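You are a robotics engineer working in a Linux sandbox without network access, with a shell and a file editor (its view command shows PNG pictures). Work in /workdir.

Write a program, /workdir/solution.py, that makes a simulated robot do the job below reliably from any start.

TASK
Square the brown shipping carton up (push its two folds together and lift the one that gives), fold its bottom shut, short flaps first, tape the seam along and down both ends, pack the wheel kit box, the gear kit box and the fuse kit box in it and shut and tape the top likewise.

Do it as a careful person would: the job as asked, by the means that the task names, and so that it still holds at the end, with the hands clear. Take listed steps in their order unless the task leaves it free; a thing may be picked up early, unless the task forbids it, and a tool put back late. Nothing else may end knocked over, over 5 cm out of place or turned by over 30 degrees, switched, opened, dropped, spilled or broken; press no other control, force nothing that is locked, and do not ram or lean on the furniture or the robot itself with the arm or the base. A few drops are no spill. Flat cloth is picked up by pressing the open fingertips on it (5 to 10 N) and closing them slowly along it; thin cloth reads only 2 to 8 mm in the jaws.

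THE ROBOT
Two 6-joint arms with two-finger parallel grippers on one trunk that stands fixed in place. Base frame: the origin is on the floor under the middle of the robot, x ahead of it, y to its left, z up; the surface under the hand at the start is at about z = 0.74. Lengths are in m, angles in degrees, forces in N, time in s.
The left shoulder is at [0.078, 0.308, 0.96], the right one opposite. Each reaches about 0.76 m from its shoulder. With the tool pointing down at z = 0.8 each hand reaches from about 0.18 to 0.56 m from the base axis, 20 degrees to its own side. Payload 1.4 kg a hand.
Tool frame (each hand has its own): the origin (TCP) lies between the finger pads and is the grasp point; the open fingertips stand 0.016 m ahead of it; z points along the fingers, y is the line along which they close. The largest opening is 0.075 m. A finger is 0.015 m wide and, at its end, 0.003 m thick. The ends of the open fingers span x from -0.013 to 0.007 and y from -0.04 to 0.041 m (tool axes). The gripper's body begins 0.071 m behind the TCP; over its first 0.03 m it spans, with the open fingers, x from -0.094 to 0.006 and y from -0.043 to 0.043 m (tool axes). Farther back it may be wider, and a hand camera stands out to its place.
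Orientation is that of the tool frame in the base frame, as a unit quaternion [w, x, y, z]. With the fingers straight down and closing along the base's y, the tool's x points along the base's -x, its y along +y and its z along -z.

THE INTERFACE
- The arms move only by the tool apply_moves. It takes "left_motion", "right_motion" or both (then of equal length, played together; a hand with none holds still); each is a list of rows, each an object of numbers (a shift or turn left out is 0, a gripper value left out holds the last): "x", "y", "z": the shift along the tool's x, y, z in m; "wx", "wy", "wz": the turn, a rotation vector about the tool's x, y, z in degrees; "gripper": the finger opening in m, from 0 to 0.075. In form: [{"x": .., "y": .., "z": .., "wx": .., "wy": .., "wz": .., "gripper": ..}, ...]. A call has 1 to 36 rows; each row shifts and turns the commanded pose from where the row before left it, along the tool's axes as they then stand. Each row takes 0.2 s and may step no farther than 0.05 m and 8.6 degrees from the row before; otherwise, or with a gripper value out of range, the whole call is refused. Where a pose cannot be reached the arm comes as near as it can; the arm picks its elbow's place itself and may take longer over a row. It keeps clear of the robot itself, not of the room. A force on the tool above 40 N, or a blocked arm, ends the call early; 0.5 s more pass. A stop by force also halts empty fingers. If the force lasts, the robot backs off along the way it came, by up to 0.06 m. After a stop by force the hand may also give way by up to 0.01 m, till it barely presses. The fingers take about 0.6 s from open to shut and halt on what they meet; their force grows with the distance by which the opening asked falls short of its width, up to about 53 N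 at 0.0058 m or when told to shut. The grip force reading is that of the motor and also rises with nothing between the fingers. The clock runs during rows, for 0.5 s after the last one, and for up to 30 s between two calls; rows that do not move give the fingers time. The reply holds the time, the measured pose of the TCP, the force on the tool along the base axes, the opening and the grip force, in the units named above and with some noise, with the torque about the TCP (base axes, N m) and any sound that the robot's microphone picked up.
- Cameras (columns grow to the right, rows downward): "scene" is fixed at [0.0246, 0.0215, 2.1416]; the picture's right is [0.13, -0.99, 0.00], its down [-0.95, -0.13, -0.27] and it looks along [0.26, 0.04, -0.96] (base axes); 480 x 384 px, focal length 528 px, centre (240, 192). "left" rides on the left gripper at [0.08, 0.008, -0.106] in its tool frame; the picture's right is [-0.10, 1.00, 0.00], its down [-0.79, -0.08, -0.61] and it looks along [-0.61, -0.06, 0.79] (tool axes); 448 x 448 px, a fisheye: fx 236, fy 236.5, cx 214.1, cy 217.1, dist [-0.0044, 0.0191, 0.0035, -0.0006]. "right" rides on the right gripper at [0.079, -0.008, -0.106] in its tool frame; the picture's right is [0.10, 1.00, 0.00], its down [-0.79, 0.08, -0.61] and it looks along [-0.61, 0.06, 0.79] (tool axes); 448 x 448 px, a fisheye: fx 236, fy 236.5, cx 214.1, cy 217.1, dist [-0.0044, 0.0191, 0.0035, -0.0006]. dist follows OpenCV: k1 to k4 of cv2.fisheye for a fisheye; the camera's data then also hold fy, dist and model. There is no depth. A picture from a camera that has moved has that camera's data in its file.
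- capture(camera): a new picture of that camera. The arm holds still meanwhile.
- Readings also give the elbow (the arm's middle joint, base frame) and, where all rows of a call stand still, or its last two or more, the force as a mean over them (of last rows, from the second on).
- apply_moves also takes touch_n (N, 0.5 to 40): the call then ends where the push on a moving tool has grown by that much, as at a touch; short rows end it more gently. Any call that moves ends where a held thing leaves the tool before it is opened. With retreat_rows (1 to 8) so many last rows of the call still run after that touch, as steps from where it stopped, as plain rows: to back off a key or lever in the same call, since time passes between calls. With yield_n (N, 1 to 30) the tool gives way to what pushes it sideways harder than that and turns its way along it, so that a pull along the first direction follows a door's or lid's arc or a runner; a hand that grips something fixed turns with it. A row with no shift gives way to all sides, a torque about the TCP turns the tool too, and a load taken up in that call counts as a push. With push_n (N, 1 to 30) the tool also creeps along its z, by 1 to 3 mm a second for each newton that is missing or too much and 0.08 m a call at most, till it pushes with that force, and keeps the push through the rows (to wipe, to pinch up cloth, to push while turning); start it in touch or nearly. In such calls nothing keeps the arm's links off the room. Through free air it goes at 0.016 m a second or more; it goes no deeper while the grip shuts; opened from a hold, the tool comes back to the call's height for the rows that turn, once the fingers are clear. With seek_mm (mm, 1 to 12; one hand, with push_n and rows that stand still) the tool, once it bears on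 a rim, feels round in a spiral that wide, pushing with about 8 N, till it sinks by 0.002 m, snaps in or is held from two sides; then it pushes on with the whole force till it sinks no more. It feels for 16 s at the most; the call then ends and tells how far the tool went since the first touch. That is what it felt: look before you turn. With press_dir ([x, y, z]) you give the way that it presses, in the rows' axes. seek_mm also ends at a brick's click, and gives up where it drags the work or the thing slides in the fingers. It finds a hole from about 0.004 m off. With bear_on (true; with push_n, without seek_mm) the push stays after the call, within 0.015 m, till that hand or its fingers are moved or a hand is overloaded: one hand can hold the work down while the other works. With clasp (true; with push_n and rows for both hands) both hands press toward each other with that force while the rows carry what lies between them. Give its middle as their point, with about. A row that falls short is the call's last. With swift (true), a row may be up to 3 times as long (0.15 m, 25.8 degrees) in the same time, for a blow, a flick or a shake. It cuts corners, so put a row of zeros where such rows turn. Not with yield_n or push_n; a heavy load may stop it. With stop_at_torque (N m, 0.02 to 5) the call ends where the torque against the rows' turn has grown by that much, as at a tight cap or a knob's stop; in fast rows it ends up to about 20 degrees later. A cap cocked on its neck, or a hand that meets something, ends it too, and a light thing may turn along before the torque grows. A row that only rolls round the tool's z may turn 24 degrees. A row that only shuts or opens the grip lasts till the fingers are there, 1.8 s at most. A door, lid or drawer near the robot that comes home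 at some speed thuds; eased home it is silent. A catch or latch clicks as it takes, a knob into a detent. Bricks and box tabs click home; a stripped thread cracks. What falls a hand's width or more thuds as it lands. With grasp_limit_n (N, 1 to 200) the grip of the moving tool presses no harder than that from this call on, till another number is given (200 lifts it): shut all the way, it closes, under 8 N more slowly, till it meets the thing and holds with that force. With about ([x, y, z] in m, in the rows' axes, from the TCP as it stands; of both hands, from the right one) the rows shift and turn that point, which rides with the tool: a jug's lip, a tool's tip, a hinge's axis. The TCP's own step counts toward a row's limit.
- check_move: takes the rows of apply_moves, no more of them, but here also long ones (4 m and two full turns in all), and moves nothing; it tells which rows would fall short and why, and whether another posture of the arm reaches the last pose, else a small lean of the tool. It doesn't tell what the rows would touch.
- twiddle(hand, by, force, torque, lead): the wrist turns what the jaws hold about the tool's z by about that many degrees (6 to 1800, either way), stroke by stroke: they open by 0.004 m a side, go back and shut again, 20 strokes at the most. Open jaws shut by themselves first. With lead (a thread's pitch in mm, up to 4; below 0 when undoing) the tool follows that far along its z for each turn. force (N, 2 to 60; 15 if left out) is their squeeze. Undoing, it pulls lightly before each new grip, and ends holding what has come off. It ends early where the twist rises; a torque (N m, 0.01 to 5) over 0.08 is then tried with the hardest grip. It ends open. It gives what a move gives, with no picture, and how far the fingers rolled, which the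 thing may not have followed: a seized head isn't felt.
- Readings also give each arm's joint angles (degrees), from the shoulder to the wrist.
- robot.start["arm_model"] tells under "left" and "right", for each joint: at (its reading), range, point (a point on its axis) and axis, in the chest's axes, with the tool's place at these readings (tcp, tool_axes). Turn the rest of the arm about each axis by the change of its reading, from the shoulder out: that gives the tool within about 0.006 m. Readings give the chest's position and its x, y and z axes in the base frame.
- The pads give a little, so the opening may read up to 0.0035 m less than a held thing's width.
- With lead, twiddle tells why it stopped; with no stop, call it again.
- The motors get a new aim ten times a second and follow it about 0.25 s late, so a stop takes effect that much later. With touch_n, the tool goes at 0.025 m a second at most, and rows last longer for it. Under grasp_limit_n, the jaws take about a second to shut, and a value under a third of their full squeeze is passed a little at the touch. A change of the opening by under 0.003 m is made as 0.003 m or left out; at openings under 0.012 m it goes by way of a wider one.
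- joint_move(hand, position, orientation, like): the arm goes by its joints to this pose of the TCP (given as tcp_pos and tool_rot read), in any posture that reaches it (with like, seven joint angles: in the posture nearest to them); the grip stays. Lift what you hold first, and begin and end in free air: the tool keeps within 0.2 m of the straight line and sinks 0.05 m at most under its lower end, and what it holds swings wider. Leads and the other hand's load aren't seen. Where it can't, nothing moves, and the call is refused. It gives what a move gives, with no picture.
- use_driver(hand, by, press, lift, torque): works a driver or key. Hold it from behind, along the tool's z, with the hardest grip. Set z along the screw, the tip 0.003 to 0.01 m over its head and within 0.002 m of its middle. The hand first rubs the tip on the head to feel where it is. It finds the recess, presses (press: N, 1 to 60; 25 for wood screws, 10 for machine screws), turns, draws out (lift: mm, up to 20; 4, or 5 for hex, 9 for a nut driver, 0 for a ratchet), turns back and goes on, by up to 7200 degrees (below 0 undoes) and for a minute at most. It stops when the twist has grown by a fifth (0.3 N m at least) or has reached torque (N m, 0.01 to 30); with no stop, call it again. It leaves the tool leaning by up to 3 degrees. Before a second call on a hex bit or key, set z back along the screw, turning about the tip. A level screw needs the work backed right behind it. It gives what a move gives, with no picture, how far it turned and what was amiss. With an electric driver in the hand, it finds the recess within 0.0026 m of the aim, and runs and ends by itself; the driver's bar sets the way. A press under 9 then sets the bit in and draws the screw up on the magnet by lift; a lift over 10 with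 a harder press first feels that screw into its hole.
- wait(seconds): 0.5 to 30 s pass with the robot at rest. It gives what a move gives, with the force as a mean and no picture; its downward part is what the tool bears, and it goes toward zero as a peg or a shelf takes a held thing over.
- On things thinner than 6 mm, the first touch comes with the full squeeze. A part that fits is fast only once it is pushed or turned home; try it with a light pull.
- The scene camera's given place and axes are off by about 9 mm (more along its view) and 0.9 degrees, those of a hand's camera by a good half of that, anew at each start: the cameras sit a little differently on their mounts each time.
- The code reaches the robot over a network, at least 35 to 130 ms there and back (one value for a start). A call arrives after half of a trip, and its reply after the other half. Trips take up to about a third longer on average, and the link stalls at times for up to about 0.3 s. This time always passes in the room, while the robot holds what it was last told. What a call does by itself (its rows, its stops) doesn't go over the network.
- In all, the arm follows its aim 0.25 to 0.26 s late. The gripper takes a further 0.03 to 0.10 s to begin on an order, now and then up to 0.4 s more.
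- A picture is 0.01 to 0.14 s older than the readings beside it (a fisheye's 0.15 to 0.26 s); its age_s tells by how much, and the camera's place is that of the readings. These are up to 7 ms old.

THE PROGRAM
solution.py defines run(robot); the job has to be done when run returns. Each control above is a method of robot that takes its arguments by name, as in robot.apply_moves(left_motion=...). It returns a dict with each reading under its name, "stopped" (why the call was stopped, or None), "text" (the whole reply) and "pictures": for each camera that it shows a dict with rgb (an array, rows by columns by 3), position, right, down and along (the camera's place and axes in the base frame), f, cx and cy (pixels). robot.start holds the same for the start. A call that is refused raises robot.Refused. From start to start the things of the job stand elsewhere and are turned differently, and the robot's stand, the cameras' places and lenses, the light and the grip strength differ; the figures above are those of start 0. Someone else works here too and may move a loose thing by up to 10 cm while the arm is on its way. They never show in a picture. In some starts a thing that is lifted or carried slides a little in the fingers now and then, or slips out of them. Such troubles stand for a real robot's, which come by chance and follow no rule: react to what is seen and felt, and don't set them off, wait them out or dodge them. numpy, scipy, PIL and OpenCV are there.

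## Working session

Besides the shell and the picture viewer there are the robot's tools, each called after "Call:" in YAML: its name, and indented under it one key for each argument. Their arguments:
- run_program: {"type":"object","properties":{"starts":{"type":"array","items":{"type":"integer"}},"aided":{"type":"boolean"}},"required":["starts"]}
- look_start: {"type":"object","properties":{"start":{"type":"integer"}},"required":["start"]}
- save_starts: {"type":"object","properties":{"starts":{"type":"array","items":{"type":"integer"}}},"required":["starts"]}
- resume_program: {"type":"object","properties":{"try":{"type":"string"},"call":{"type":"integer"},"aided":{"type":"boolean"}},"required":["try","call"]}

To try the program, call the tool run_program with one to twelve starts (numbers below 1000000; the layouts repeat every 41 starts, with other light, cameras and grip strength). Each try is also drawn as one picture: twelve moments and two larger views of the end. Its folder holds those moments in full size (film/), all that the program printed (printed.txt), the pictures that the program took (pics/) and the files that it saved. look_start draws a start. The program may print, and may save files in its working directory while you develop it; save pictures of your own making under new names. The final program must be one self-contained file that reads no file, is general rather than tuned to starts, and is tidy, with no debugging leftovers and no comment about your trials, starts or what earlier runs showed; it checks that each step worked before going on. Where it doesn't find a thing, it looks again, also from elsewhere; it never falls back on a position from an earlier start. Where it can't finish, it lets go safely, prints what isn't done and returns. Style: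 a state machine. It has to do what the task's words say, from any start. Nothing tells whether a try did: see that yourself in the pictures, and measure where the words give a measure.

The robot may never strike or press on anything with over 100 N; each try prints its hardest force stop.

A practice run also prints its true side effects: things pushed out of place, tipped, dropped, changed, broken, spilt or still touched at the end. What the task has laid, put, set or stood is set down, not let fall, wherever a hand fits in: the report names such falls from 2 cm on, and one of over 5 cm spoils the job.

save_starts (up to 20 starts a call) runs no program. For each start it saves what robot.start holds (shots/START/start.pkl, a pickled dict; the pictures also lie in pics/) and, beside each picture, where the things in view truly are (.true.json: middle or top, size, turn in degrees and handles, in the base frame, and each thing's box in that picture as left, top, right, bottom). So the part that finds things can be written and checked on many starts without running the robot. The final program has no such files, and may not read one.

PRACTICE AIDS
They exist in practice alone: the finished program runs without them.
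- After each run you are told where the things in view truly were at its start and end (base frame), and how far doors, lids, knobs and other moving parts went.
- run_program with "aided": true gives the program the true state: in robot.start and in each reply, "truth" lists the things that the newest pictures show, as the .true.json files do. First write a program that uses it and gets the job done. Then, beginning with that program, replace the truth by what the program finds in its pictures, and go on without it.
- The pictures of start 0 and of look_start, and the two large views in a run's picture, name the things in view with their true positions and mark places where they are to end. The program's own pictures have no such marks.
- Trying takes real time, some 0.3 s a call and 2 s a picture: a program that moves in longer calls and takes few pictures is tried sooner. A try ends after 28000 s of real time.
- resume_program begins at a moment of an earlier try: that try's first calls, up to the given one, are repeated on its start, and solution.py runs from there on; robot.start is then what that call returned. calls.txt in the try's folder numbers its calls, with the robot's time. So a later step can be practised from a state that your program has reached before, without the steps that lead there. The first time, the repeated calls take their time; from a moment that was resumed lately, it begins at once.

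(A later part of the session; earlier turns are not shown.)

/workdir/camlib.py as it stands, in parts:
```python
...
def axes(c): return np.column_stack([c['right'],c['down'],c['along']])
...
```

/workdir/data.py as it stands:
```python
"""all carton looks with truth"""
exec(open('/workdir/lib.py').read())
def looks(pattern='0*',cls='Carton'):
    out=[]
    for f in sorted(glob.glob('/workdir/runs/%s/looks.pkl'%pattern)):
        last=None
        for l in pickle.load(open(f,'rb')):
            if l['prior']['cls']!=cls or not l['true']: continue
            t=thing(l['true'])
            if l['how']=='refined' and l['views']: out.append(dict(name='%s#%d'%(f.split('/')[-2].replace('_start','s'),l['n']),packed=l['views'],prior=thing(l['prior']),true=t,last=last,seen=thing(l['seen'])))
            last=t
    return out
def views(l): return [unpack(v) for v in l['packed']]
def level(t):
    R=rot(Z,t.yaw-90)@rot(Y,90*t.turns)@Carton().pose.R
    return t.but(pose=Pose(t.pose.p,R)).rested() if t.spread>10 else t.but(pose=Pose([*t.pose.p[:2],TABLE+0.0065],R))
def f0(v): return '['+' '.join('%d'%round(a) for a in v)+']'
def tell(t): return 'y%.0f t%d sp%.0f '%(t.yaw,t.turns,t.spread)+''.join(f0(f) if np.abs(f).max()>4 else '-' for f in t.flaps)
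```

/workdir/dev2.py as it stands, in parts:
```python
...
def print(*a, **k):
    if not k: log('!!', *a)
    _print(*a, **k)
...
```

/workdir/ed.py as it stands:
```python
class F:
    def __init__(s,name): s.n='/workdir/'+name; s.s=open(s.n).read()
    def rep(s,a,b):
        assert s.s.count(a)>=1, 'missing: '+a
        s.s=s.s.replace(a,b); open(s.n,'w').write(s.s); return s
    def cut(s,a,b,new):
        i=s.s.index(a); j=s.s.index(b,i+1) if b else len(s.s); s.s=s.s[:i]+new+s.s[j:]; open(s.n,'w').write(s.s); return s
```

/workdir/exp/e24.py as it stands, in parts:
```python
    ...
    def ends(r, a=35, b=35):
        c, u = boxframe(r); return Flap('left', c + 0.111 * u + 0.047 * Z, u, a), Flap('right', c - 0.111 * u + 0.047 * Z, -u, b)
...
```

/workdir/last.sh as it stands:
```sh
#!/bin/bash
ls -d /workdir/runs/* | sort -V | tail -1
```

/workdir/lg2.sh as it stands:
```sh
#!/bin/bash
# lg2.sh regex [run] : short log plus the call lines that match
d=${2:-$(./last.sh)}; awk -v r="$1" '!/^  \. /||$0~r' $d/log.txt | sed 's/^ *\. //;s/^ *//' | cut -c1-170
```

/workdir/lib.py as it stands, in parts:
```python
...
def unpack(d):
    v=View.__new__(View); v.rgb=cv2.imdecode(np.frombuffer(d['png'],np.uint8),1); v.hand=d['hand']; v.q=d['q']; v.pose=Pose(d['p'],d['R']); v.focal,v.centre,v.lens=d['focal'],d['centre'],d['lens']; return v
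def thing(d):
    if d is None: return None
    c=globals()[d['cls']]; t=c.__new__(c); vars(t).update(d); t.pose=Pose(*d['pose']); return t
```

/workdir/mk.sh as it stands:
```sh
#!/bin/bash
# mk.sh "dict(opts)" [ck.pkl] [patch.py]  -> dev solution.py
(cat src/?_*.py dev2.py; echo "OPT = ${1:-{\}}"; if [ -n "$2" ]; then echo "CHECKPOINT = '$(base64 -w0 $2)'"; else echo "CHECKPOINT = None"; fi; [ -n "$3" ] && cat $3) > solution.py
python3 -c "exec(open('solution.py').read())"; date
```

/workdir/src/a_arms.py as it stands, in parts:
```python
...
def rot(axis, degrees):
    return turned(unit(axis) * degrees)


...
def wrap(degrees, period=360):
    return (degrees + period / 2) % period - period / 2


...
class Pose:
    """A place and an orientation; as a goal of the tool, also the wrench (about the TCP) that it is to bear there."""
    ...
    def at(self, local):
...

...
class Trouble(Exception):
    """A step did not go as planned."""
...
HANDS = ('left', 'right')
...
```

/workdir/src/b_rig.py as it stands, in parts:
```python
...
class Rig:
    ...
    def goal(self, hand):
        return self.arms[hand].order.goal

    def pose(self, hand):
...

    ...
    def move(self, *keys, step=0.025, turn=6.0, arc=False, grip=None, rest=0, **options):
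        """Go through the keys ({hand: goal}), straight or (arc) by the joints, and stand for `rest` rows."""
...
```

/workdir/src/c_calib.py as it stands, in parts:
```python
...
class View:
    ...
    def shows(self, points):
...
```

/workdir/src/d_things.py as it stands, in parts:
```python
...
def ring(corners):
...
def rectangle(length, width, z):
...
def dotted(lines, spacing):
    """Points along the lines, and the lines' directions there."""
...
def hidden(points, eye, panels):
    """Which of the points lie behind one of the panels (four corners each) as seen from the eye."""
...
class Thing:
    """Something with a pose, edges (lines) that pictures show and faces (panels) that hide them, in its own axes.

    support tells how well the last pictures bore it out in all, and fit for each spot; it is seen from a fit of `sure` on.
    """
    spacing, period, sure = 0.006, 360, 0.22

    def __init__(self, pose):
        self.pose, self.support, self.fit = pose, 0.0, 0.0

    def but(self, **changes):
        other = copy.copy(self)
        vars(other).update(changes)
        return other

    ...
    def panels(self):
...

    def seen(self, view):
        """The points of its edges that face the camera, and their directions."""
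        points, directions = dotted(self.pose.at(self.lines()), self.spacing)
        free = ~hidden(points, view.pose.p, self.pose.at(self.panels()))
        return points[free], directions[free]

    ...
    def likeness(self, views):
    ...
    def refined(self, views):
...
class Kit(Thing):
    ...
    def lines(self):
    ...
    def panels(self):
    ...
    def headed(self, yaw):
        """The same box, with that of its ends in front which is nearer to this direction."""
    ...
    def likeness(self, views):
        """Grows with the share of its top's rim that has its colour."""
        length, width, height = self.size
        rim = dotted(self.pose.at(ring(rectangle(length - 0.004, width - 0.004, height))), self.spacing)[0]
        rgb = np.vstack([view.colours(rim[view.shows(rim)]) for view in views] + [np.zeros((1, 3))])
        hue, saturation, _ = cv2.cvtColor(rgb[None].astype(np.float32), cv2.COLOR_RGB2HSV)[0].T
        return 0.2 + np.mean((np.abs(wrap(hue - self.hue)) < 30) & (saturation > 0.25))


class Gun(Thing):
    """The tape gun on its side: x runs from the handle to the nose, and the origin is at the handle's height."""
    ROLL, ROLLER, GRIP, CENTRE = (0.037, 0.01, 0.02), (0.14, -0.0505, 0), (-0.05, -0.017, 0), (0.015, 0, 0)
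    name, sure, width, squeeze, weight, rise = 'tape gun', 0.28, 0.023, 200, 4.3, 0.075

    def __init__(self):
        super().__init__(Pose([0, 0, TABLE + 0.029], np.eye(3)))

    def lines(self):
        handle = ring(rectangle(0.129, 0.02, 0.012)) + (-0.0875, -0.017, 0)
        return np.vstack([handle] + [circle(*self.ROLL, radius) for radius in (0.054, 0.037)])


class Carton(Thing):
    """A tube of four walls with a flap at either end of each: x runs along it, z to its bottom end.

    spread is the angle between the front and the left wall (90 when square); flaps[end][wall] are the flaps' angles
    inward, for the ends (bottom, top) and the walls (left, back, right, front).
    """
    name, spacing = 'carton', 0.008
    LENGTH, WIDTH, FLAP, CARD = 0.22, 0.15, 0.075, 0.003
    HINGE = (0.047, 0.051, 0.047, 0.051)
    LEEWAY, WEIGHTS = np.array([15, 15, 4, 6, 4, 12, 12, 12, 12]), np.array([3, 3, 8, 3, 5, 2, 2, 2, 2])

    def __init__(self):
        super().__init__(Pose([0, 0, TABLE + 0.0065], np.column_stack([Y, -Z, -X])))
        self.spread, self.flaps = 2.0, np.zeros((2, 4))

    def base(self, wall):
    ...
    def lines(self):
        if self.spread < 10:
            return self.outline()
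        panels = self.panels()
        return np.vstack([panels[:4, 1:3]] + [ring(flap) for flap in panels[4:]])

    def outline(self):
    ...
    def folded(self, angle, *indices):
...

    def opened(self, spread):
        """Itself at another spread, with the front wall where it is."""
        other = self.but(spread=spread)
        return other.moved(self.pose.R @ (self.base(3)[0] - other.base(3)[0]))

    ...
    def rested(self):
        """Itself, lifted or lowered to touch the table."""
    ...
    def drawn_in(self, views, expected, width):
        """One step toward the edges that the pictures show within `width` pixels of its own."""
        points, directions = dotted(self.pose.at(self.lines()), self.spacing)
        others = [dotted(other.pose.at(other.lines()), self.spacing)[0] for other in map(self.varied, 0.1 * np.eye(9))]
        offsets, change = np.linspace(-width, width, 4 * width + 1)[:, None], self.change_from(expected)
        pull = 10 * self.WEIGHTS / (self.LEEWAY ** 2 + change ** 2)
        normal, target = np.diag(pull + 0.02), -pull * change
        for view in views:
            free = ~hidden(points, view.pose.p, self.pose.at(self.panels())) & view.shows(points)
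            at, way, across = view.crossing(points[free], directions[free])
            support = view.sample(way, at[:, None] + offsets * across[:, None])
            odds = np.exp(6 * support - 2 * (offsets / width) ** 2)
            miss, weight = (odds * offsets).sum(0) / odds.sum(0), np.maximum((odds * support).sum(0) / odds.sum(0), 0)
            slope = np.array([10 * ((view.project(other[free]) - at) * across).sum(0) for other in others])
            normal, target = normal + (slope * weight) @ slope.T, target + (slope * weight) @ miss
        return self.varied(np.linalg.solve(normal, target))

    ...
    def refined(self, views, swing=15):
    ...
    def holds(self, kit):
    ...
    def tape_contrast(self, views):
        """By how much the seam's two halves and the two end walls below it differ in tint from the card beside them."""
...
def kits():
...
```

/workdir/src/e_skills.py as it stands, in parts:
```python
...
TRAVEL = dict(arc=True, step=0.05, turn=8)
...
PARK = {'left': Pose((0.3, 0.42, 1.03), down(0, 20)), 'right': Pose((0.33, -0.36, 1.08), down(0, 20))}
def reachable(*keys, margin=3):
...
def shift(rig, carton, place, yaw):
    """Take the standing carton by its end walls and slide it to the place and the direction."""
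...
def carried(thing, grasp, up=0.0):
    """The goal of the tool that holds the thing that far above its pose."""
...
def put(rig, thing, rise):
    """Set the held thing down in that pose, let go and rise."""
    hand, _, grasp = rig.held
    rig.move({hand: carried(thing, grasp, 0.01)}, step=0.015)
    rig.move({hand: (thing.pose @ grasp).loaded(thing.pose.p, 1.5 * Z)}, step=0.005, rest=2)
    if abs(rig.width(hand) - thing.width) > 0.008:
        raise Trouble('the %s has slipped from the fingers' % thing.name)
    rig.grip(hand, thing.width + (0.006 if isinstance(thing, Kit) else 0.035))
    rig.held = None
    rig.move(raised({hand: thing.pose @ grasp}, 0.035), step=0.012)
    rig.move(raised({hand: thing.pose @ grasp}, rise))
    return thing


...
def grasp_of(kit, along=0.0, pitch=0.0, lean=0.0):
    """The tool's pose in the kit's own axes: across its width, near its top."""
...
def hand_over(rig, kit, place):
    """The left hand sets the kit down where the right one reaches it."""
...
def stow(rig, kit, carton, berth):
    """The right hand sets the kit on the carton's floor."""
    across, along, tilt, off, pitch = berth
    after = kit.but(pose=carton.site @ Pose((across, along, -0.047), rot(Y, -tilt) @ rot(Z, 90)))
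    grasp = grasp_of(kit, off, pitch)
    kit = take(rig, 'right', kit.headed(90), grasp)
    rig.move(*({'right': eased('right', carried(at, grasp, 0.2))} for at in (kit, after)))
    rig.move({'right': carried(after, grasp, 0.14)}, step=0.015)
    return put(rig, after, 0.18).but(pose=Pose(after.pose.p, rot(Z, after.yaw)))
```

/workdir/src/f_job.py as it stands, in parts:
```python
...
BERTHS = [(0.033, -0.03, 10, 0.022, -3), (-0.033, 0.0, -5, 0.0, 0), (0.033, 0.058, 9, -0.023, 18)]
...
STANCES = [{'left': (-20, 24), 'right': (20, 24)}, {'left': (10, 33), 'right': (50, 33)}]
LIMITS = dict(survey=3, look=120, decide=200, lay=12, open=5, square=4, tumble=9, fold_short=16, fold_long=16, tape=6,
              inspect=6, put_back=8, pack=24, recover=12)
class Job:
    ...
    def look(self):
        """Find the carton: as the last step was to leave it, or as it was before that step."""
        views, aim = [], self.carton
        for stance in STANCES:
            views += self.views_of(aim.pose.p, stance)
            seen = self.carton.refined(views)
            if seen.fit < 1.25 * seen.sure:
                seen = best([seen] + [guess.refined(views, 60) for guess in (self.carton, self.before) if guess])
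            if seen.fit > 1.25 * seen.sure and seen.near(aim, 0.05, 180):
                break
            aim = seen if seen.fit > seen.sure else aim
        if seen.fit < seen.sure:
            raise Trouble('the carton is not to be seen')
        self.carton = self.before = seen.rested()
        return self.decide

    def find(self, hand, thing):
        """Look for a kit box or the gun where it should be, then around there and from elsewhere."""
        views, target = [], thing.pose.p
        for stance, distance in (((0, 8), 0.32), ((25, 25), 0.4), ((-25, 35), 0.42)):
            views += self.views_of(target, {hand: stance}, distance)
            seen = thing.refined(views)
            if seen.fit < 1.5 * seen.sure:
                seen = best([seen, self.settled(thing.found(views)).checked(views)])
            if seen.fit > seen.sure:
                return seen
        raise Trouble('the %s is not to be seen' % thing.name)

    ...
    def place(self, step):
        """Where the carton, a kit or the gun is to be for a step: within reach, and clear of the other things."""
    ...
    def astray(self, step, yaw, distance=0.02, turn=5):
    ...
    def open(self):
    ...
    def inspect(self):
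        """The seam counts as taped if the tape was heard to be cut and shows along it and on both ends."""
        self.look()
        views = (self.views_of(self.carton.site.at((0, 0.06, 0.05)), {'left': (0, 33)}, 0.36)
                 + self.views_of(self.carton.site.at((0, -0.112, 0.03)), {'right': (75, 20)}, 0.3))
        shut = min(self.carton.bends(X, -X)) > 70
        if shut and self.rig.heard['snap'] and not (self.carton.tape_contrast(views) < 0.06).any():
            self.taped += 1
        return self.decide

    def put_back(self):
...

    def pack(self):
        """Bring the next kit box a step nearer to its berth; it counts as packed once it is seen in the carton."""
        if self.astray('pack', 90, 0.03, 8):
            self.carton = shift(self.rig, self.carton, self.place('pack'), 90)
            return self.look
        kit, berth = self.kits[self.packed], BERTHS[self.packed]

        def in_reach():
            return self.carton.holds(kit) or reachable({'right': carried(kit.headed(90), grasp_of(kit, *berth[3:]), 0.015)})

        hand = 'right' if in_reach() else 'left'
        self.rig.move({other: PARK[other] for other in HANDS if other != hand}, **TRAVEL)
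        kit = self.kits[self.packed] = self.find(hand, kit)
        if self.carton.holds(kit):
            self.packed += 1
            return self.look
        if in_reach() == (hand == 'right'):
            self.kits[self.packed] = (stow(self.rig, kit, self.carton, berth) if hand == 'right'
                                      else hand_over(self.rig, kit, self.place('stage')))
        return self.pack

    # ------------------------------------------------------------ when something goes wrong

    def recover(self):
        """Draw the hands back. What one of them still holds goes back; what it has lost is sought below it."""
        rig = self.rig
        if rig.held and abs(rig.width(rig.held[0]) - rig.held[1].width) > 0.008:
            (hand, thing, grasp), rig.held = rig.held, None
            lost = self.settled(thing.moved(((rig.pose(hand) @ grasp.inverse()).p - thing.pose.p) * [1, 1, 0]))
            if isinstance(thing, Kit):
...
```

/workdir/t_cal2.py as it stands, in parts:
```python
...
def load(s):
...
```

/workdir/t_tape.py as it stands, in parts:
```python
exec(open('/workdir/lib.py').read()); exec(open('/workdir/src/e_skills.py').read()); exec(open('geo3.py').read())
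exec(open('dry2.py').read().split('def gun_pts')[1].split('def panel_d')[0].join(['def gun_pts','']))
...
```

View /workdir/v/a.png

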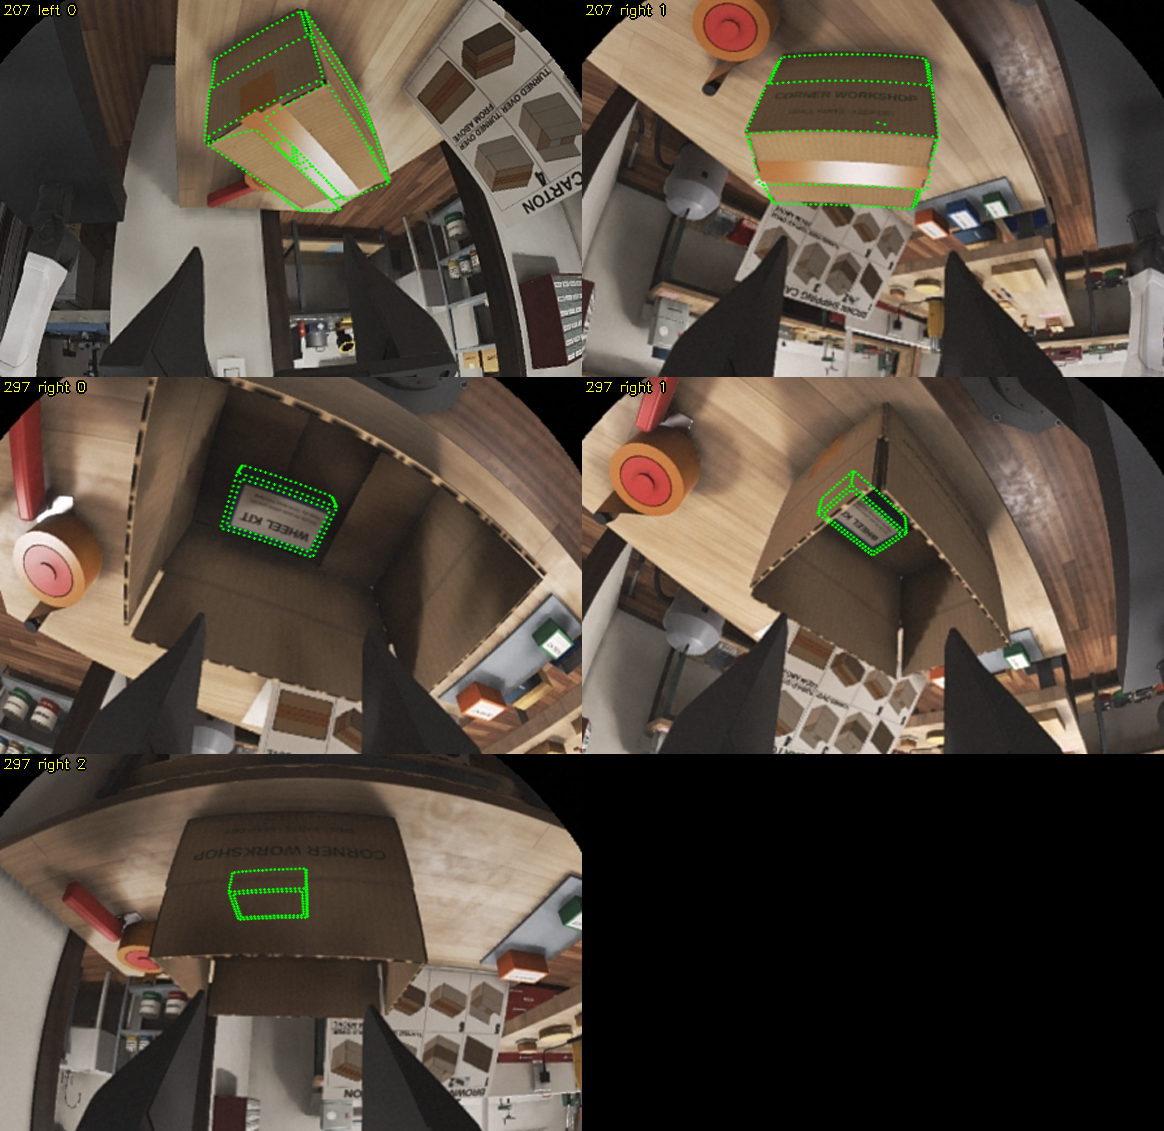

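```bash
cd /workdir; export OMP_NUM_THREADS=1; python3 - <<'E'
from ed import F
f=F('src/d_things.py')
f.rep("""    spacing, period, sure = 0.006, 360, 0.22
""","""    spacing, period, sure, screens = 0.006, 360, 0.22, np.zeros((0, 4, 3))
""")
f.rep("""faces (panels) that hide them, in its own axes.

    support tells""","""faces (panels) that hide them, in its own axes.

    screens are other things' faces that may hide it.
    support tells""")
f.rep("""    def seen(self, view):
        \"\"\"The points of its edges that face the camera, and their directions.\"\"\"
        points, directions = dotted(self.pose.at(self.lines()), self.spacing)
        free = ~hidden(points, view.pose.p, self.pose.at(self.panels()))
""","""    def unhidden(self, points, view):
        return ~hidden(points, view.pose.p, np.vstack([self.pose.at(self.panels()), self.screens]))

    def seen(self, view):
        \"\"\"The points of its edges that face the camera, and their directions.\"\"\"
        points, directions = dotted(self.pose.at(self.lines()), self.spacing)
        free = self.unhidden(points, view)
""")
f.rep("free = ~hidden(points, view.pose.p, self.pose.at(self.panels())) & view.shows(points)","free = self.unhidden(points, view) & view.shows(points)")
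f.cut('''        """Grows with the share of its top's rim''',"class Gun(",'''        """Grows with the share of its top's rim that has its colour, in the light that its white label shows."""
        length, width, height = self.size
        rim, label = (dotted(self.pose.at(ring(rectangle(length - inset, width - inset, height))), self.spacing)[0]
                      for inset in (0.004, 0.016))
        tints = [np.zeros((1, 3))]
        for view in views:
            colours, whites = (view.colours(spots[view.shows(spots) & self.unhidden(spots, view)]) for spots in (rim, label))
            if len(whites):
                tints.append(colours / (np.median(whites, 0) + 1))
        hue, saturation, _ = cv2.cvtColor(np.vstack(tints)[None].astype(np.float32), cv2.COLOR_RGB2HSV)[0].T
        return 0.2 + np.mean((np.abs(wrap(hue - self.hue)) < 30) & (saturation > 0.25))


''')
f.rep("""        self.spread, self.flaps = 2.0, np.zeros((2, 4))
""","""        self.spread, self.flaps, self.tapes = 2.0, np.zeros((2, 4)), 0
""")
f.rep("""and the walls (left, back, right, front).
""","""and the walls (left, back, right, front); tapes is the number of taped ends.
""")
f.rep("""        return np.vstack([panels[:4, 1:3]] + [ring(flap) for flap in panels[4:]])
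""","""        long = panels[5:5 + 4 * self.tapes:2]
        return np.vstack([panels[:4, 1:3], 0.3 * long[:, :2] + 0.7 * long[:, :1:-1]] + [ring(flap) for flap in panels[4:]])
""")
f.rep("""    def opened(self, spread):""","""    def sealed(self, ends):
        return self.folded(90, slice(ends)).but(tapes=ends)

    def opened(self, spread):""")
f=F('src/f_job.py')
f.rep("self.carton = self.before = seen.rested()","self.carton = self.before = seen.folded(90, slice(self.taped)).rested()")
f.rep("""        views, target = [], thing.pose.p
""","""        views, target, thing = [], thing.pose.p, thing.but(screens=self.carton.pose.at(self.carton.panels()))
""")
f.rep("""        self.look()
        views = (""","""        self.carton = self.carton.sealed(self.taped + 1)
        self.look()
        views = (""")
f.rep("""            self.taped += 1
        return self.decide""","""            self.taped += 1
        self.carton = self.carton.sealed(self.taped)
        return self.decide""")
f.rep("""        kit = self.kits[self.packed] = self.find(hand, kit)
        if self.carton.holds(kit):""","""        try:
            kit = self.kits[self.packed] = self.find(hand, kit)
        except Trouble:
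            if not self.carton.holds(kit):
                raise
        if self.carton.holds(kit):""")
f.rep("it counts as packed once it is seen in the carton.","it is packed once it is in the carton and not seen elsewhere.")
f=F('src/e_skills.py')
f.rep("""        raise Trouble('the %s has slipped from the fingers' % thing.name)
""","""        raise Trouble('the %s has slipped from the fingers' % thing.name)
""")
E
cat > t_kit.py <<'E'
exec(open('/workdir/data.py').read())
Carton.tapes=0
L=pickle.load(open('runs/062_start51/looks.pkl','rb')); C=None
for l in L[:30]:
    if l['prior']['cls']=='Carton':
        C=thing(l['seen'])
        if C.turns==1:
            V=[unpack(v) for v in l['views']]; s=thing(l['prior']).sealed(1).refined(V); print(l['n'],tell(C),'->',tell(s),'%.2f'%s.fit)
    if l['prior']['cls']=='Kit' and l['how']!='found':
        V=[unpack(v) for v in l['views']]; p=thing(l['prior']).but(screens=C.pose.at(C.panels())); s=getattr(p,l['how'])(V)
        print(l['n'],l['how'],len(V),'%.2f -> %.2f like %.2f'%(l['seen']['fit'],s.fit,s.likeness(V)),f0(1000*(s.pose.p-thing(l['true']).pose.p)))
for l in pickle.load(open('runs/061_start51/looks.pkl','rb'))+pickle.load(open('runs/061_start60/looks.pkl','rb')):
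    if l['prior']['cls']=='Carton' and l['n'] in (170,178,194,191):
        V=[unpack(v) for v in l['views']]; s=thing(l['prior']).sealed(1).refined(V); print('sprung',l['n'],tell(s),'%.2f'%s.fit, s.tape_contrast(V).round(2))
E
python3 t_kit.py; python3 t_sur.py '06[1]*'
```

```text
207 y138 t1 sp87 [101 86 106 72]- -> y137 t1 sp89 [90 91 90 90]- 0.42
229 y138 t1 sp87 [101 87 106 72]- -> y138 t1 sp87 [86 92 90 91]- 0.38
236 y90 t1 sp88 [101 91 106 89]- -> y90 t1 sp88 [90 89 90 87]- 0.41
264 refined 1 0.65 -> 0.65 like 1.18 [1 -2 0]
267 checked 1 0.51 -> 0.51 like 1.00 [1 1 0]
278 refined 1 0.50 -> 0.47 like 0.96 [-1 2 0]
281 checked 1 0.37 -> 0.38 like 0.84 [1 2 0]
293 refined 1 0.11 -> 0.33 like 1.05 [2 2 0]
293 checked 1 0.10 -> 0.25 like 0.82 [1 0 1]
295 refined 2 0.08 -> 0.16 like 0.57 [-2 0 0]
295 checked 2 0.07 -> 0.13 like 0.46 [-3 0 1]
297 refined 3 0.04 -> 0.16 like 0.57 [-2 0 0]
297 checked 3 0.04 -> 0.06 like 0.27 [-17 -256 -7]
304 refined 1 0.13 -> 0.31 like 0.96 [1 4 0]
304 checked 1 0.09 -> 0.20 like 0.65 [0 2 1]
sprung 170 y132 t1 sp88 [90 81 90 56]- 0.40 [0.14 0.14 0.05  nan]
sprung 194 y132 t1 sp88 [90 80 90 56]- 0.40 [0.14 0.14 0.05  nan]
sprung 178 y132 t1 sp89 [94 87 91 57]- 0.32 [0.14 0.14 0.03  nan]
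sprung 191 y132 t1 sp89 [95 85 94 57]- 0.33 [0.15 0.15 0.03  nan]
061_start51 n 3615 med miss 0.0071 gun 0.42 [['0.17', '0.03', '0.04'], ['0.14', '0.27', '0.21'], ['0.15', '0.27', '0.21']] ['[4 -12]', '[2 -11]', '[6 -6]'] 13.1 3.2
   per view 5 6 15 5 15 5 7 8 6 12 7 7 8 5 8 50 bright 101.0
061_start60 n 4213 med miss 0.0056 gun 0.42 [['0.21', '0.03', '0.06'], ['0.19', '0.14', '0.12'], ['0.18', '0.14', '0.12']] ['[-14 14]', '[-17 13]', '[-11 12]'] 12.3 2.8
   per view 6 5 7 4 8 5 5 6 4 7 5 6 8 3 6 7 bright 101.0
```

```bash
cd /workdir; export OMP_NUM_THREADS=1; python3 - <<'E'
from ed import F
f=F('src/d_things.py')
f.rep("for inset in (0.004, 0.016))","for inset in (0.004, 0.02))")
f.rep("tints.append(colours / (np.median(whites, 0) + 1))","tints.append(colours / (np.percentile(whites, 85, 0) + 1))")
E
python3 t_kit.py | grep like; python3 t_sur.py '0[56][19]*' | grep -v per
```

```text
264 refined 1 0.65 -> 0.65 like 1.18 [1 -2 0]
267 checked 1 0.51 -> 0.51 like 1.00 [1 1 0]
278 refined 1 0.50 -> 0.51 like 1.04 [-1 2 0]
281 checked 1 0.37 -> 0.38 like 0.84 [1 2 0]
293 refined 1 0.11 -> 0.20 like 0.64 [2 2 0]
293 checked 1 0.10 -> 0.20 like 0.65 [1 0 1]
295 refined 2 0.08 -> 0.21 like 0.77 [-2 0 0]
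295 checked 2 0.07 -> 0.20 like 0.73 [-3 0 1]
297 refined 3 0.04 -> 0.21 like 0.77 [-2 0 0]
297 checked 3 0.04 -> 0.04 like 0.21 [-17 -256 -7]
304 refined 1 0.13 -> 0.25 like 0.78 [1 4 0]
304 checked 1 0.09 -> 0.21 like 0.69 [0 2 1]
059_start10 n 3987 med miss 0.0061 gun 0.52 [['0.32', '0.46', '0.26'], ['0.32', '0.46', '0.26'], ['0.32', '0.46', '0.26']] ['[8 -9]', '[7 -11]', '[9 -7]'] 12.4 2.7
059_start19 n 3446 med miss 0.0064 gun 0.49 [['0.35', '0.35', '0.28'], ['0.35', '0.35', '0.28'], ['0.35', '0.35', '0.28']] ['[-10 12]', '[-12 13]', '[-9 11]'] 12.4 2.6
059_start2 n 4036 med miss 0.0058 gun 0.51 [['0.37', '0.31', '0.26'], ['0.37', '0.31', '0.26'], ['0.37', '0.31', '0.26']] ['[8 -15]', '[6 -18]', '[8 -13]'] 12.0 2.9
061_start51 n 3615 med miss 0.0071 gun 0.42 [['0.19', '0.33', '0.23'], ['0.19', '0.33', '0.23'], ['0.19', '0.33', '0.23']] ['[4 -12]', '[2 -11]', '[6 -6]'] 11.2 2.5
061_start60 n 4213 med miss 0.0056 gun 0.42 [['0.23', '0.19', '0.14'], ['0.23', '0.19', '0.13'], ['0.22', '0.19', '0.14']] ['[-14 14]', '[-17 13]', '[-11 12]'] 11.4 2.8
```

```bash
cd /workdir; export OMP_NUM_THREADS=1; python3 - <<'E'
from ed import F
f=F('src/f_job.py')
f.cut("    def pack(self):","    # ------------------------------------------------------------ when",'''    def pack(self):
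        """Bring the next kit box a step nearer to its berth. One that was lost over the carton may lie in it unseen."""
        if self.astray('pack', 90, 0.03, 8):
            self.carton = shift(self.rig, self.carton, self.place('pack'), 90)
            return self.look
        kit, berth = self.kits[self.packed], BERTHS[self.packed]

        def in_reach():
            return self.carton.holds(kit) or reachable({'right': carried(kit.headed(90), grasp_of(kit, *berth[3:]), 0.015)})

        hand = 'right' if in_reach() else 'left'
        self.rig.move({other: PARK[other] for other in HANDS if other != hand}, **TRAVEL)
        try:
            kit = self.find(hand, kit)
        except Trouble:
            if not self.carton.holds(kit):
                raise
        self.kits[self.packed] = kit
        if not self.carton.holds(kit):
            if in_reach() != (hand == 'right'):
                return self.pack
            if hand == 'left':
                self.kits[self.packed] = hand_over(self.rig, kit, self.place('stage'))
                return self.pack
            stow(self.rig, kit, self.carton, berth)
        self.packed += 1
        return self.look

''')
f=F('src/e_skills.py')
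f.rep("    return put(rig, after, 0.18).but(pose=Pose(after.pose.p, rot(Z, after.yaw)))","    put(rig, after, 0.18)")
f.rep("""        raise Trouble('the %s has slipped from the fingers' % thing.name)
""","""        raise Trouble('the %s has slipped from the fingers' % thing.name)
    if rig.pose(hand).p[2] > rig.goal(hand).p[2] + 0.024:
        raise Trouble('something is in the way of the ' + thing.name)
""")
E
python3 dry2.py 19,10 | head -3; ./mk.sh "dict()"
```

```text
secs 259.99999999999915 261.7999999999991
crease:219               carton flaps l[ 0 -1] n=2  s19:3p4/t1 s10:3p4/t1
Trouble('something is in the way of the tape gun') reach     n=2  s10:-99 s19:-99
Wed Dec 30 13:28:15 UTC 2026
```

Call:
run_program:
  starts: [101,43,47,69]
  aided: true

```text
start 101: the program ran to its end; ended at 1122 s after 466 calls; force stops 0; side effects: none; picture: runs/063_start101/film.png
truly, at the start (base frame, m): brown shipping carton middle [0.541, -0.23, 0.742], turned -100.0 degrees; wheel kit box middle [0.575, 0.135, 0.765], turned -90.0 degrees; brown shipping carton inside top [0.497, -0.222, 0.818], turned -100.0 degrees; gear kit box middle [0.667, 0.135, 0.768], turned -90.0 degrees; fuse kit box middle [0.487, 0.135, 0.762], turned -90.0 degrees; oak board middle [0.5, 0.39, 0.865], turned -90.0 degrees; brown shipping carton left bottom flap middle [0.464, -0.18, 0.748], turned to 0.0 degrees (shut 90.0, open 0.0); brown shipping carton front bottom flap middle [0.454, -0.214, 0.742], turned to 0.0 degrees (shut 90.0, open 0.0); battery lead middle [0.594, 0.573, 0.854], turned -90.0 degrees; brown shipping carton back bottom flap middle [0.427, -0.362, 0.751], turned to 0.0 degrees (shut 90.0, open 0.0); brown shipping carton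 left wall middle [0.547, -0.195, 0.748], turned to 2.0 degrees (shut 90.0, open 0.0); battery lead middle [0.63, 0.573, 0.854], turned -90.0 degrees; brown shipping carton back wall middle [0.514, -0.377, 0.751], turned to 178.0 degrees (shut 90.0, open 0.0); sanding block middle [0.66, 0.35, 0.865], turned -90.0 degrees; brown shipping carton left top flap middle [0.631, -0.211, 0.748], turned to 0.0 degrees (shut 90.0, open 0.0); brown shipping carton front top flap middle [0.628, -0.246, 0.742], turned to 0.0 degrees (shut 90.0, open 0.0)
truly, at the end (base frame, m): brown shipping carton middle [0.539, -0.291, 0.792], turned -92.0 degrees; wheel kit box middle [0.481, -0.322, 0.764], turned -89.0 degrees; brown shipping carton inside top [0.463, -0.288, 0.748], turned -92.0 degrees; gear kit box middle [0.729, 0.133, 0.766], turned -94.0 degrees; fuse kit box middle [0.487, 0.135, 0.762], turned -90.0 degrees; brown shipping carton back top flap middle [0.386, -0.292, 0.881], turned to 0.2 degrees (shut 90.0, open 0.0); sanding block middle [0.66, 0.35, 0.865], turned -90.0 degrees; brown shipping carton right top flap middle [0.459, -0.403, 0.877], turned to -0.0 degrees (shut 90.0, open 0.0); order board middle [0.575, 0.135, 0.744], turned -90.0 degrees; oak board middle [0.5, 0.39, 0.865], turned -90.0 degrees; wax tin middle [0.8, 0.34, 0.862], turned -90.0 degrees; brown shipping carton back wall middle [0.386, -0.292, 0.792], turned to 92.6 degrees (shut 90.0, open 0.0); brown shipping carton front top flap middle [0.539, -0.291, 0.881], turned to 0.1 degrees (shut 90.0, open 0.0); brown shipping carton left top flap middle [0.466, -0.18, 0.877], turned to 0.7 degrees (shut 90.0, open 0.0); brown shipping carton right wall middle [0.459, -0.403, 0.792],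 turned to 87.4 degrees (shut 90.0, open 0.0); brown shipping carton back bottom flap middle [0.424, -0.293, 0.742], turned to 90.4 degrees (shut 90.0, open 0.0)
truly, parts that move: brown shipping carton left bottom flap turns from 90 (shut) to 0 (open) degrees: 0 at the start, 0 to 162.9 on the way, 95.4 at the end; brown shipping carton front bottom flap turns from 90 (shut) to 0 (open) degrees: 0 at the start, 0 to 90.5 on the way, 90.4 at the end; brown shipping carton back bottom flap turns from 90 (shut) to 0 (open) degrees: 0 at the start, -3.4 to 90.5 on the way, 90.4 at the end; brown shipping carton left wall turns from 90 (shut) to 0 (open) degrees: 2 at the start, 2 to 135 on the way, 87.4 at the end; brown shipping carton back wall turns from 90 (shut) to 0 (open) degrees: 178 at the start, 45 to 178 on the way, 92.6 at the end; brown shipping carton left top flap turns from 90 (shut) to 0 (open) degrees: 0 at the start, 0 to 0.8 on the way, 0.7 at the end; brown shipping carton front top flap turns from 90 (shut) to 0 (open) degrees: 0 at the start, -0.8 to 4 on the way, 0.1 at the end; brown shipping carton back top flap turns from 90 (shut) to 0 (open) degrees: 0 at the start, -1.2 to 1.6 on the way, 0.2 at the end
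pack: the fingers missed the gear kit box
pack: the fingers missed the gear kit box
pack: the gear kit box is out of reach
pack: the gear kit box is out of reach
pack: the gear kit box is out of reach
pack: the gear kit box is out of reach
pack: the gear kit box is out of reach
pack: the gear kit box is out of reach
pack: the gear kit box is out of reach
pack: the gear kit box is out of reach
pack: the gear kit box is out of reach
pack: the gear kit box is out of reach
pack: the gear kit box is out of reach
Not done: packing the gear kit box, packing the fuse kit box, shutting and taping its top

start 43: the program ran to its end; ended at 1159 s after 508 calls; force stops 0; side effects: none; picture: runs/063_start43/film.png
truly, at the start (base frame, m): brown shipping carton middle [0.503, -0.281, 0.742], turned -78.0 degrees; wheel kit box middle [0.525, 0.085, 0.765], turned -90.0 degrees; brown shipping carton inside top [0.459, -0.291, 0.818], turned -78.0 degrees; gear kit box middle [0.617, 0.085, 0.768], turned -90.0 degrees; fuse kit box middle [0.437, 0.085, 0.762], turned -90.0 degrees; oak board middle [0.45, 0.34, 0.865], turned -90.0 degrees; brown shipping carton left bottom flap middle [0.412, -0.265, 0.748], turned to 0.0 degrees (shut 90.0, open 0.0); brown shipping carton front bottom flap middle [0.416, -0.3, 0.742], turned to 0.0 degrees (shut 90.0, open 0.0); battery lead middle [0.544, 0.523, 0.854], turned -90.0 degrees; brown shipping carton left wall middle [0.495, -0.247, 0.748], turned to 2.0 degrees (shut 90.0, open 0.0); battery lead middle [0.58, 0.523, 0.854], turned -90.0 degrees; brown shipping carton back bottom flap middle [0.448, -0.447, 0.751], turned to 0.0 degrees (shut 90.0, open 0.0); sanding block middle [0.61,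 0.3, 0.865], turned -90.0 degrees; brown shipping carton left top flap middle [0.578, -0.229, 0.748], turned to 0.0 degrees (shut 90.0, open 0.0); brown shipping carton back wall middle [0.535, -0.428, 0.751], turned to 178.0 degrees (shut 90.0, open 0.0); brown shipping carton front top flap middle [0.589, -0.262, 0.742], turned to 0.0 degrees (shut 90.0, open 0.0)
truly, at the end (base frame, m): brown shipping carton middle [0.515, -0.091, 0.792], turned -50.0 degrees; brown shipping carton left top flap middle [0.409, -0.085, 0.839], turned to 90.0 degrees (shut 90.0, open 0.0); brown shipping carton back top flap middle [0.428, -0.167, 0.843], turned to 90.3 degrees (shut 90.0, open 0.0); brown shipping carton front top flap middle [0.486, -0.116, 0.843], turned to 90.3 degrees (shut 90.0, open 0.0); brown shipping carton left wall middle [0.384, -0.056, 0.792], turned to 89.2 degrees (shut 90.0, open 0.0); brown shipping carton right top flap middle [0.504, -0.198, 0.839], turned to 90.0 degrees (shut 90.0, open 0.0); brown shipping carton back wall middle [0.399, -0.192, 0.792], turned to 90.8 degrees (shut 90.0, open 0.0); brown shipping carton right wall middle [0.529, -0.227, 0.792], turned to 89.2 degrees (shut 90.0, open 0.0); order board middle [0.525, 0.085, 0.744], turned -90.0 degrees; oak board middle [0.45, 0.34, 0.865], turned -90.0 degrees; sanding block middle [0.61, 0.3, 0.865], turned -90.0 degrees
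truly, parts that move: brown shipping carton left bottom flap turns from 90 (shut) to 0 (open) degrees: 0 at the start, 0 to 162.7 on the way, 89.7 at the end; brown shipping carton front bottom flap turns from 90 (shut) to 0 (open) degrees: 0 at the start, -0.2 to 90.5 on the way, 90 at the end; brown shipping carton left wall turns from 90 (shut) to 0 (open) degrees: 2 at the start, 2 to 135 on the way, 89.2 at the end; brown shipping carton back bottom flap turns from 90 (shut) to 0 (open) degrees: 0 at the start, -2.2 to 90.7 on the way, 90 at the end; brown shipping carton left top flap turns from 90 (shut) to 0 (open) degrees: 0 at the start, 0 to 146.3 on the way, 90 at the end; brown shipping carton back wall turns from 90 (shut) to 0 (open) degrees: 178 at the start, 45 to 178 on the way, 90.8 at the end; brown shipping carton front top flap turns from 90 (shut) to 0 (open) degrees: 0 at the start, -0.8 to 90.3 on the way, 90.3 at the end; brown shipping carton back top flap turns from 90 (shut) to 0 (open) degrees: 0 at the start, -1.8 to 90.3 on the way, 90.3 at the end

start 47: the program ran to its end; ended at 1135 s after 488 calls; force stops 0; side effects: none; picture: runs/063_start47/film.png
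truly, at the start (base frame, m): brown shipping carton middle [0.35, -0.13, 0.742], turned -76.0 degrees; wheel kit box middle [0.375, 0.235, 0.765], turned -90.0 degrees; brown shipping carton inside top [0.306, -0.14, 0.818], turned -76.0 degrees; gear kit box middle [0.467, 0.235, 0.768], turned -90.0 degrees; fuse kit box middle [0.287, 0.235, 0.762], turned -90.0 degrees; order board middle [0.375, 0.235, 0.744], turned -90.0 degrees; brown shipping carton left wall middle [0.342, -0.095, 0.748], turned to 2.0 degrees (shut 90.0, open 0.0); brown shipping carton back wall middle [0.385, -0.275, 0.751], turned to 178.0 degrees (shut 90.0, open 0.0); brown shipping carton front bottom flap middle [0.263, -0.15, 0.742], turned to 0.0 degrees (shut 90.0, open 0.0); brown shipping carton left bottom flap middle [0.259, -0.115, 0.748], turned to 0.0 degrees (shut 90.0, open 0.0); brown shipping carton back bottom flap middle [0.298, -0.296, 0.751], turned to 0.0 degrees (shut 90.0, open 0.0); brown shipping carton front top flap middle [0.436, -0.109, 0.742], turned to 0.0 degrees (shut 90.0, open 0.0); brown shipping carton left top flap middle [0.424, -0.076, 0.748], turned to 0.0 degrees (shut 90.0, open 0.0); brown shipping carton back top flap middle [0.471, -0.255, 0.751], turned to 0.0 degrees (shut 90.0, open 0.0); sanding block middle [0.46, 0.45, 0.865], turned -90.0 degrees; oak board middle [0.3, 0.49, 0.865], turned -90.0 degrees
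truly, at the end (base frame, m): brown shipping carton middle [0.499, -0.105, 0.792], turned -52.0 degrees; brown shipping carton left top flap middle [0.394, -0.095, 0.839], turned to 90.0 degrees (shut 90.0, open 0.0); brown shipping carton back top flap middle [0.409, -0.178, 0.843], turned to 90.3 degrees (shut 90.0, open 0.0); brown shipping carton front top flap middle [0.469, -0.129, 0.843], turned to 90.3 degrees (shut 90.0, open 0.0); brown shipping carton left wall middle [0.37, -0.065, 0.792], turned to 89.2 degrees (shut 90.0, open 0.0); brown shipping carton right top flap middle [0.484, -0.211, 0.839], turned to 90.0 degrees (shut 90.0, open 0.0); brown shipping carton back wall middle [0.379, -0.201, 0.792], turned to 90.8 degrees (shut 90.0, open 0.0); brown shipping carton right wall middle [0.508, -0.241, 0.792], turned to 89.2 degrees (shut 90.0, open 0.0); carton leaflet middle [0.637, 0.052, 0.873], turned -89.0 degrees; order board middle [0.375, 0.235, 0.744], turned -90.0 degrees; red tape gun middle [0.385, -0.49, 0.769], turned -3.0 degrees
truly, parts that move: brown shipping carton left wall turns from 90 (shut) to 0 (open) degrees: 2 at the start, 2 to 135 on the way, 89.2 at the end; brown shipping carton back wall turns from 90 (shut) to 0 (open) degrees: 178 at the start, 45 to 178 on the way, 90.8 at the end; brown shipping carton front bottom flap turns from 90 (shut) to 0 (open) degrees: 0 at the start, -1.3 to 90.5 on the way, 90 at the end; brown shipping carton left bottom flap turns from 90 (shut) to 0 (open) degrees: 0 at the start, 0 to 162.9 on the way, 89.7 at the end; brown shipping carton back bottom flap turns from 90 (shut) to 0 (open) degrees: 0 at the start, -0.2 to 90.6 on the way, 90 at the end; brown shipping carton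 front top flap turns from 90 (shut) to 0 (open) degrees: 0 at the start, -0.5 to 90.3 on the way, 90.3 at the end; brown shipping carton left top flap turns from 90 (shut) to 0 (open) degrees: 0 at the start, 0 to 146.3 on the way, 90 at the end; brown shipping carton back top flap turns from 90 (shut) to 0 (open) degrees: 0 at the start, -2.9 to 90.3 on the way, 90.3 at the end

start 69: the program ran to its end; ended at 1122 s after 469 calls; force stops 0; side effects: none; picture: runs/063_start69/film.png
truly, at the start (base frame, m): wheel kit box middle [0.475, 0.085, 0.765], turned -90.0 degrees; brown shipping carton inside top [0.487, -0.28, 0.818], turned 85.0 degrees; gear kit box middle [0.567, 0.085, 0.768], turned -90.0 degrees; fuse kit box middle [0.387, 0.085, 0.762], turned -90.0 degrees; oak board middle [0.4, 0.34, 0.865], turned -90.0 degrees; brown shipping carton left top flap middle [0.355, -0.304, 0.748], turned to 0.0 degrees (shut 90.0, open 0.0); brown shipping carton front top flap middle [0.354, -0.269, 0.742], turned to 0.0 degrees (shut 90.0, open 0.0); brown shipping carton left wall middle [0.439, -0.311, 0.748], turned to 2.0 degrees (shut 90.0, open 0.0); battery lead middle [0.494, 0.523, 0.854], turned -90.0 degrees; brown shipping carton back top flap middle [0.366, -0.12, 0.751], turned to 0.0 degrees (shut 90.0, open 0.0); battery lead middle [0.53, 0.523, 0.854], turned -90.0 degrees; sanding block middle [0.56, 0.3, 0.865], turned -90.0 degrees; brown shipping carton back wall middle [0.454, -0.127, 0.751], turned to 178.0 degrees (shut 90.0, open 0.0); brown shipping carton left bottom flap middle [0.524, -0.318, 0.748], turned to 0.0 degrees (shut 90.0, open 0.0); brown shipping carton right top flap middle [0.373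, -0.085, 0.744], turned to -0.0 degrees (shut 90.0, open 0.0); brown shipping carton front bottom flap middle [0.531, -0.284, 0.742], turned to 0.0 degrees (shut 90.0, open 0.0)
truly, at the end (base frame, m): brown shipping carton middle [0.501, -0.103, 0.792], turned -50.0 degrees; brown shipping carton left top flap middle [0.396, -0.097, 0.839], turned to 90.0 degrees (shut 90.0, open 0.0); brown shipping carton back top flap middle [0.414, -0.179, 0.843], turned to 90.3 degrees (shut 90.0, open 0.0); brown shipping carton front top flap middle [0.472, -0.128, 0.843], turned to 90.3 degrees (shut 90.0, open 0.0); brown shipping carton left wall middle [0.371, -0.068, 0.792], turned to 89.2 degrees (shut 90.0, open 0.0); brown shipping carton right top flap middle [0.49, -0.21, 0.839], turned to 90.0 degrees (shut 90.0, open 0.0); brown shipping carton back wall middle [0.385, -0.203, 0.792], turned to 90.8 degrees (shut 90.0, open 0.0); brown shipping carton right wall middle [0.515, -0.239, 0.792], turned to 89.2 degrees (shut 90.0, open 0.0); order board middle [0.475, 0.085, 0.744], turned -90.0 degrees; oak board middle [0.4, 0.34, 0.865], turned -90.0 degrees; sanding block middle [0.56, 0.3, 0.865], turned -90.0 degrees; carton leaflet middle [0.733, -0.069, 0.873], turned -90.0 degrees
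truly, parts that move: brown shipping carton left top flap turns from 90 (shut) to 0 (open) degrees: 0 at the start, 0 to 146.2 on the way, 90 at the end; brown shipping carton front top flap turns from 90 (shut) to 0 (open) degrees: 0 at the start, -0.1 to 90.3 on the way, 90.3 at the end; brown shipping carton left wall turns from 90 (shut) to 0 (open) degrees: 2 at the start, 2 to 135 on the way, 89.2 at the end; brown shipping carton back top flap turns from 90 (shut) to 0 (open) degrees: 0 at the start, -1.5 to 90.3 on the way, 90.3 at the end; brown shipping carton back wall turns from 90 (shut) to 0 (open) degrees: 178 at the start, 45 to 178 on the way, 90.8 at the end; brown shipping carton left bottom flap turns from 90 (shut) to 0 (open) degrees: 0 at the start, 0 to 162.8 on the way, 89.7 at the end; brown shipping carton right top flap turns from 90 (shut) to 0 (open) degrees: -0 at the start, -0.1 to 138.7 on the way, 90 at the end; brown shipping carton front bottom flap turns from 90 (shut) to 0 (open) degrees: 0 at the start, -2 to 90.5 on the way, 90 at the end
pack: the fingers missed the wheel kit box
pack: the fingers missed the wheel kit box
```

```bash
cd /workdir; for s in 101 43 47 69; do echo "## $s"; grep -E '^==' runs/063_start$s/log.txt | awk '{printf "%s ", $2}' | sed 's/fold_short/fs/g;s/fold_long/fl/g'; echo; grep -E 'tape \[|>>' runs/063_start$s/log.txt | grep -Ev 'rip$|snap$' | cut -c1-200; done; ./lg2.sh 'take:|put:|stow|hand_over' runs/063_start101 | sed -n '/r gea/,$p' | head -36
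```

```text
## 101
survey lay lay open square tumble fs fs fs fl fl fl fl tape inspect fl fl tape inspect fl tape inspect put_back put_back tumble tumble tumble pack pack pack pack recover pack recover pack recover pack recover pack recover pack recover pack recover pack recover pack recover pack recover pack recover pack recover pack give_up recover end 
  tape [0.294 0.294 0.264 0.038] {'rip': 13, 'snap': 1}
  tape [0.290 0.290 0.248 0.040] {'rip': 12, 'snap': 1}
  tape [0.216 0.216 0.158 0.090] {'rip': 12, 'snap': 1}
## 43
survey lay lay lay open square tumble fs fs fs fs fl fl fl fl tape inspect put_back put_back tumble tumble tumble pack pack pack pack pack pack fs fs fs fs fl fl fl fl fl tape inspect put_back put_back end 
  tape [0.262 0.262 0.197 0.192] {'rip': 13, 'snap': 1}
  tape [0.275 0.275 0.177 0.156] {'rip': 15, 'snap': 2}
## 47
survey lay open square tumble fs fs fs fl fl fl fl tape inspect put_back put_back tumble tumble tumble pack pack pack pack pack pack pack fs fs fs fs fl fl fl fl tape inspect put_back put_back end 
  tape [0.190 0.190 0.121 0.193] {'rip': 11, 'snap': 1}
  tape [0.205 0.205 0.177 0.276] {'rip': 13, 'snap': 2}
## 69
survey lay lay lay lay lay open square tumble fs fs fs fl fl fl fl tape inspect put_back tumble tumble tumble pack pack pack recover pack recover pack pack pack pack fs fs fs fs fl fl fl fl tape inspect put_back end 
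  tape [0.193 0.193 0.093 0.134] {'rip': 12, 'snap': 1}
  tape [0.184 0.184 0.078 0.283] {'rip': 13, 'snap': 2}
r gea [0.654 0.149 0.744] y-88 e[-6 -1] -0 fit0.56
#368 take:2 l p[0.651 0.145 0.923] e[3 -3 7] er[-1 -1 2] F[-11 4 -3] ff[0 0 0] g74
#369 take:3 l p[0.646 0.145 0.817] e[-2 -3 -9] er[0 1 -1] F[4 -2 2] ff[0 0 0] g74
c gea [0.654 0.149 0.744] y-88 e[1 7] 0 fit0.35
#371 take:7 l p[0.656 0.155 0.770] e[2 -1 4] er[0 -1 0] F[2 -1 3] ff[0 0 0] g74
!! pack: the fingers missed the gear kit box
== recover #373 t925
r car [0.462 -0.283 0.788] y90 t3 sp87 [95 90 90 90]- e[-3 8] -0 s-7 f[2 5 0 -4] fit0.31
== pack #377 t931
r gea [0.689 0.149 0.744] y-91 e[-11 0] -1 fit0.38
#381 take:2 l p[0.676 0.148 0.920] e[-1 0 4] er[-1 0 1] F[-12 4 -3] ff[0 0 0] g75
#382 take:3 l p[0.678 0.146 0.827] e[1 -3 1] er[0 0 0] F[1 0 2] ff[0 0 0] g75
c gea [0.689 0.149 0.744] y-91 e[-2 8] -0 fit0.25
#384 take:7 l p[0.688 0.156 0.770] e[1 -1 4] er[0 0 0] F[0 -1 2] ff[0 0 0] g75
!! pack: the fingers missed the gear kit box
== recover #386 t955
r car [0.462 -0.283 0.788] y90 t3 sp87 [95 90 90 90]- e[-4 8] -0 s-7 f[4 6 0 -6] fit0.30
== pack #390 t962
r gea [0.716 0.148 0.742] y-92 tilt12 e[-9 1] 4 fit0.20
f gea [0.716 0.148 0.742] y-92 tilt12 e[-51 6] 0 fit0.04
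c gea [0.716 0.148 0.742] y-92 tilt12 e[-51 6] 0 fit0.04
r gea [0.716 0.148 0.742] y-92 tilt12 e[-9 0] -1 fit0.23
f gea [0.716 0.148 0.742] y-92 tilt12 e[-4 0] -1 fit0.26
c gea [0.716 0.148 0.742] y-92 tilt12 e[3 0] -1 fit0.33
!! pack: the gear kit box is out of reach
== recover #395 t974
r car [0.462 -0.283 0.788] y90 t3 sp87 [95 90 90 90]- e[-3 7] -0 s-6 f[2 5 0 -2] fit0.39
== pack #399 t980
r gea [0.716 0.148 0.742] y-92 tilt12 e[-1 0] 0 fit0.30
f gea [0.716 0.148 0.742] y-92 tilt12 e[-11 0] 1 fit0.27
c gea [0.716 0.148 0.742] y-92 tilt12 e[-1 0] 1 fit0.30
!! pack: the gear kit box is out of reach
== recover #402 t989
r car [0.462 -0.283 0.788] y90 t3 sp87 [95 90 90 90]- e[-3 8] -0 s-6 f[1 6 0 -4] fit0.36
== pack #406 t994
r gea [0.716 0.148 0.742] y-92 tilt12 e[3 -1] -2 fit0.27
```

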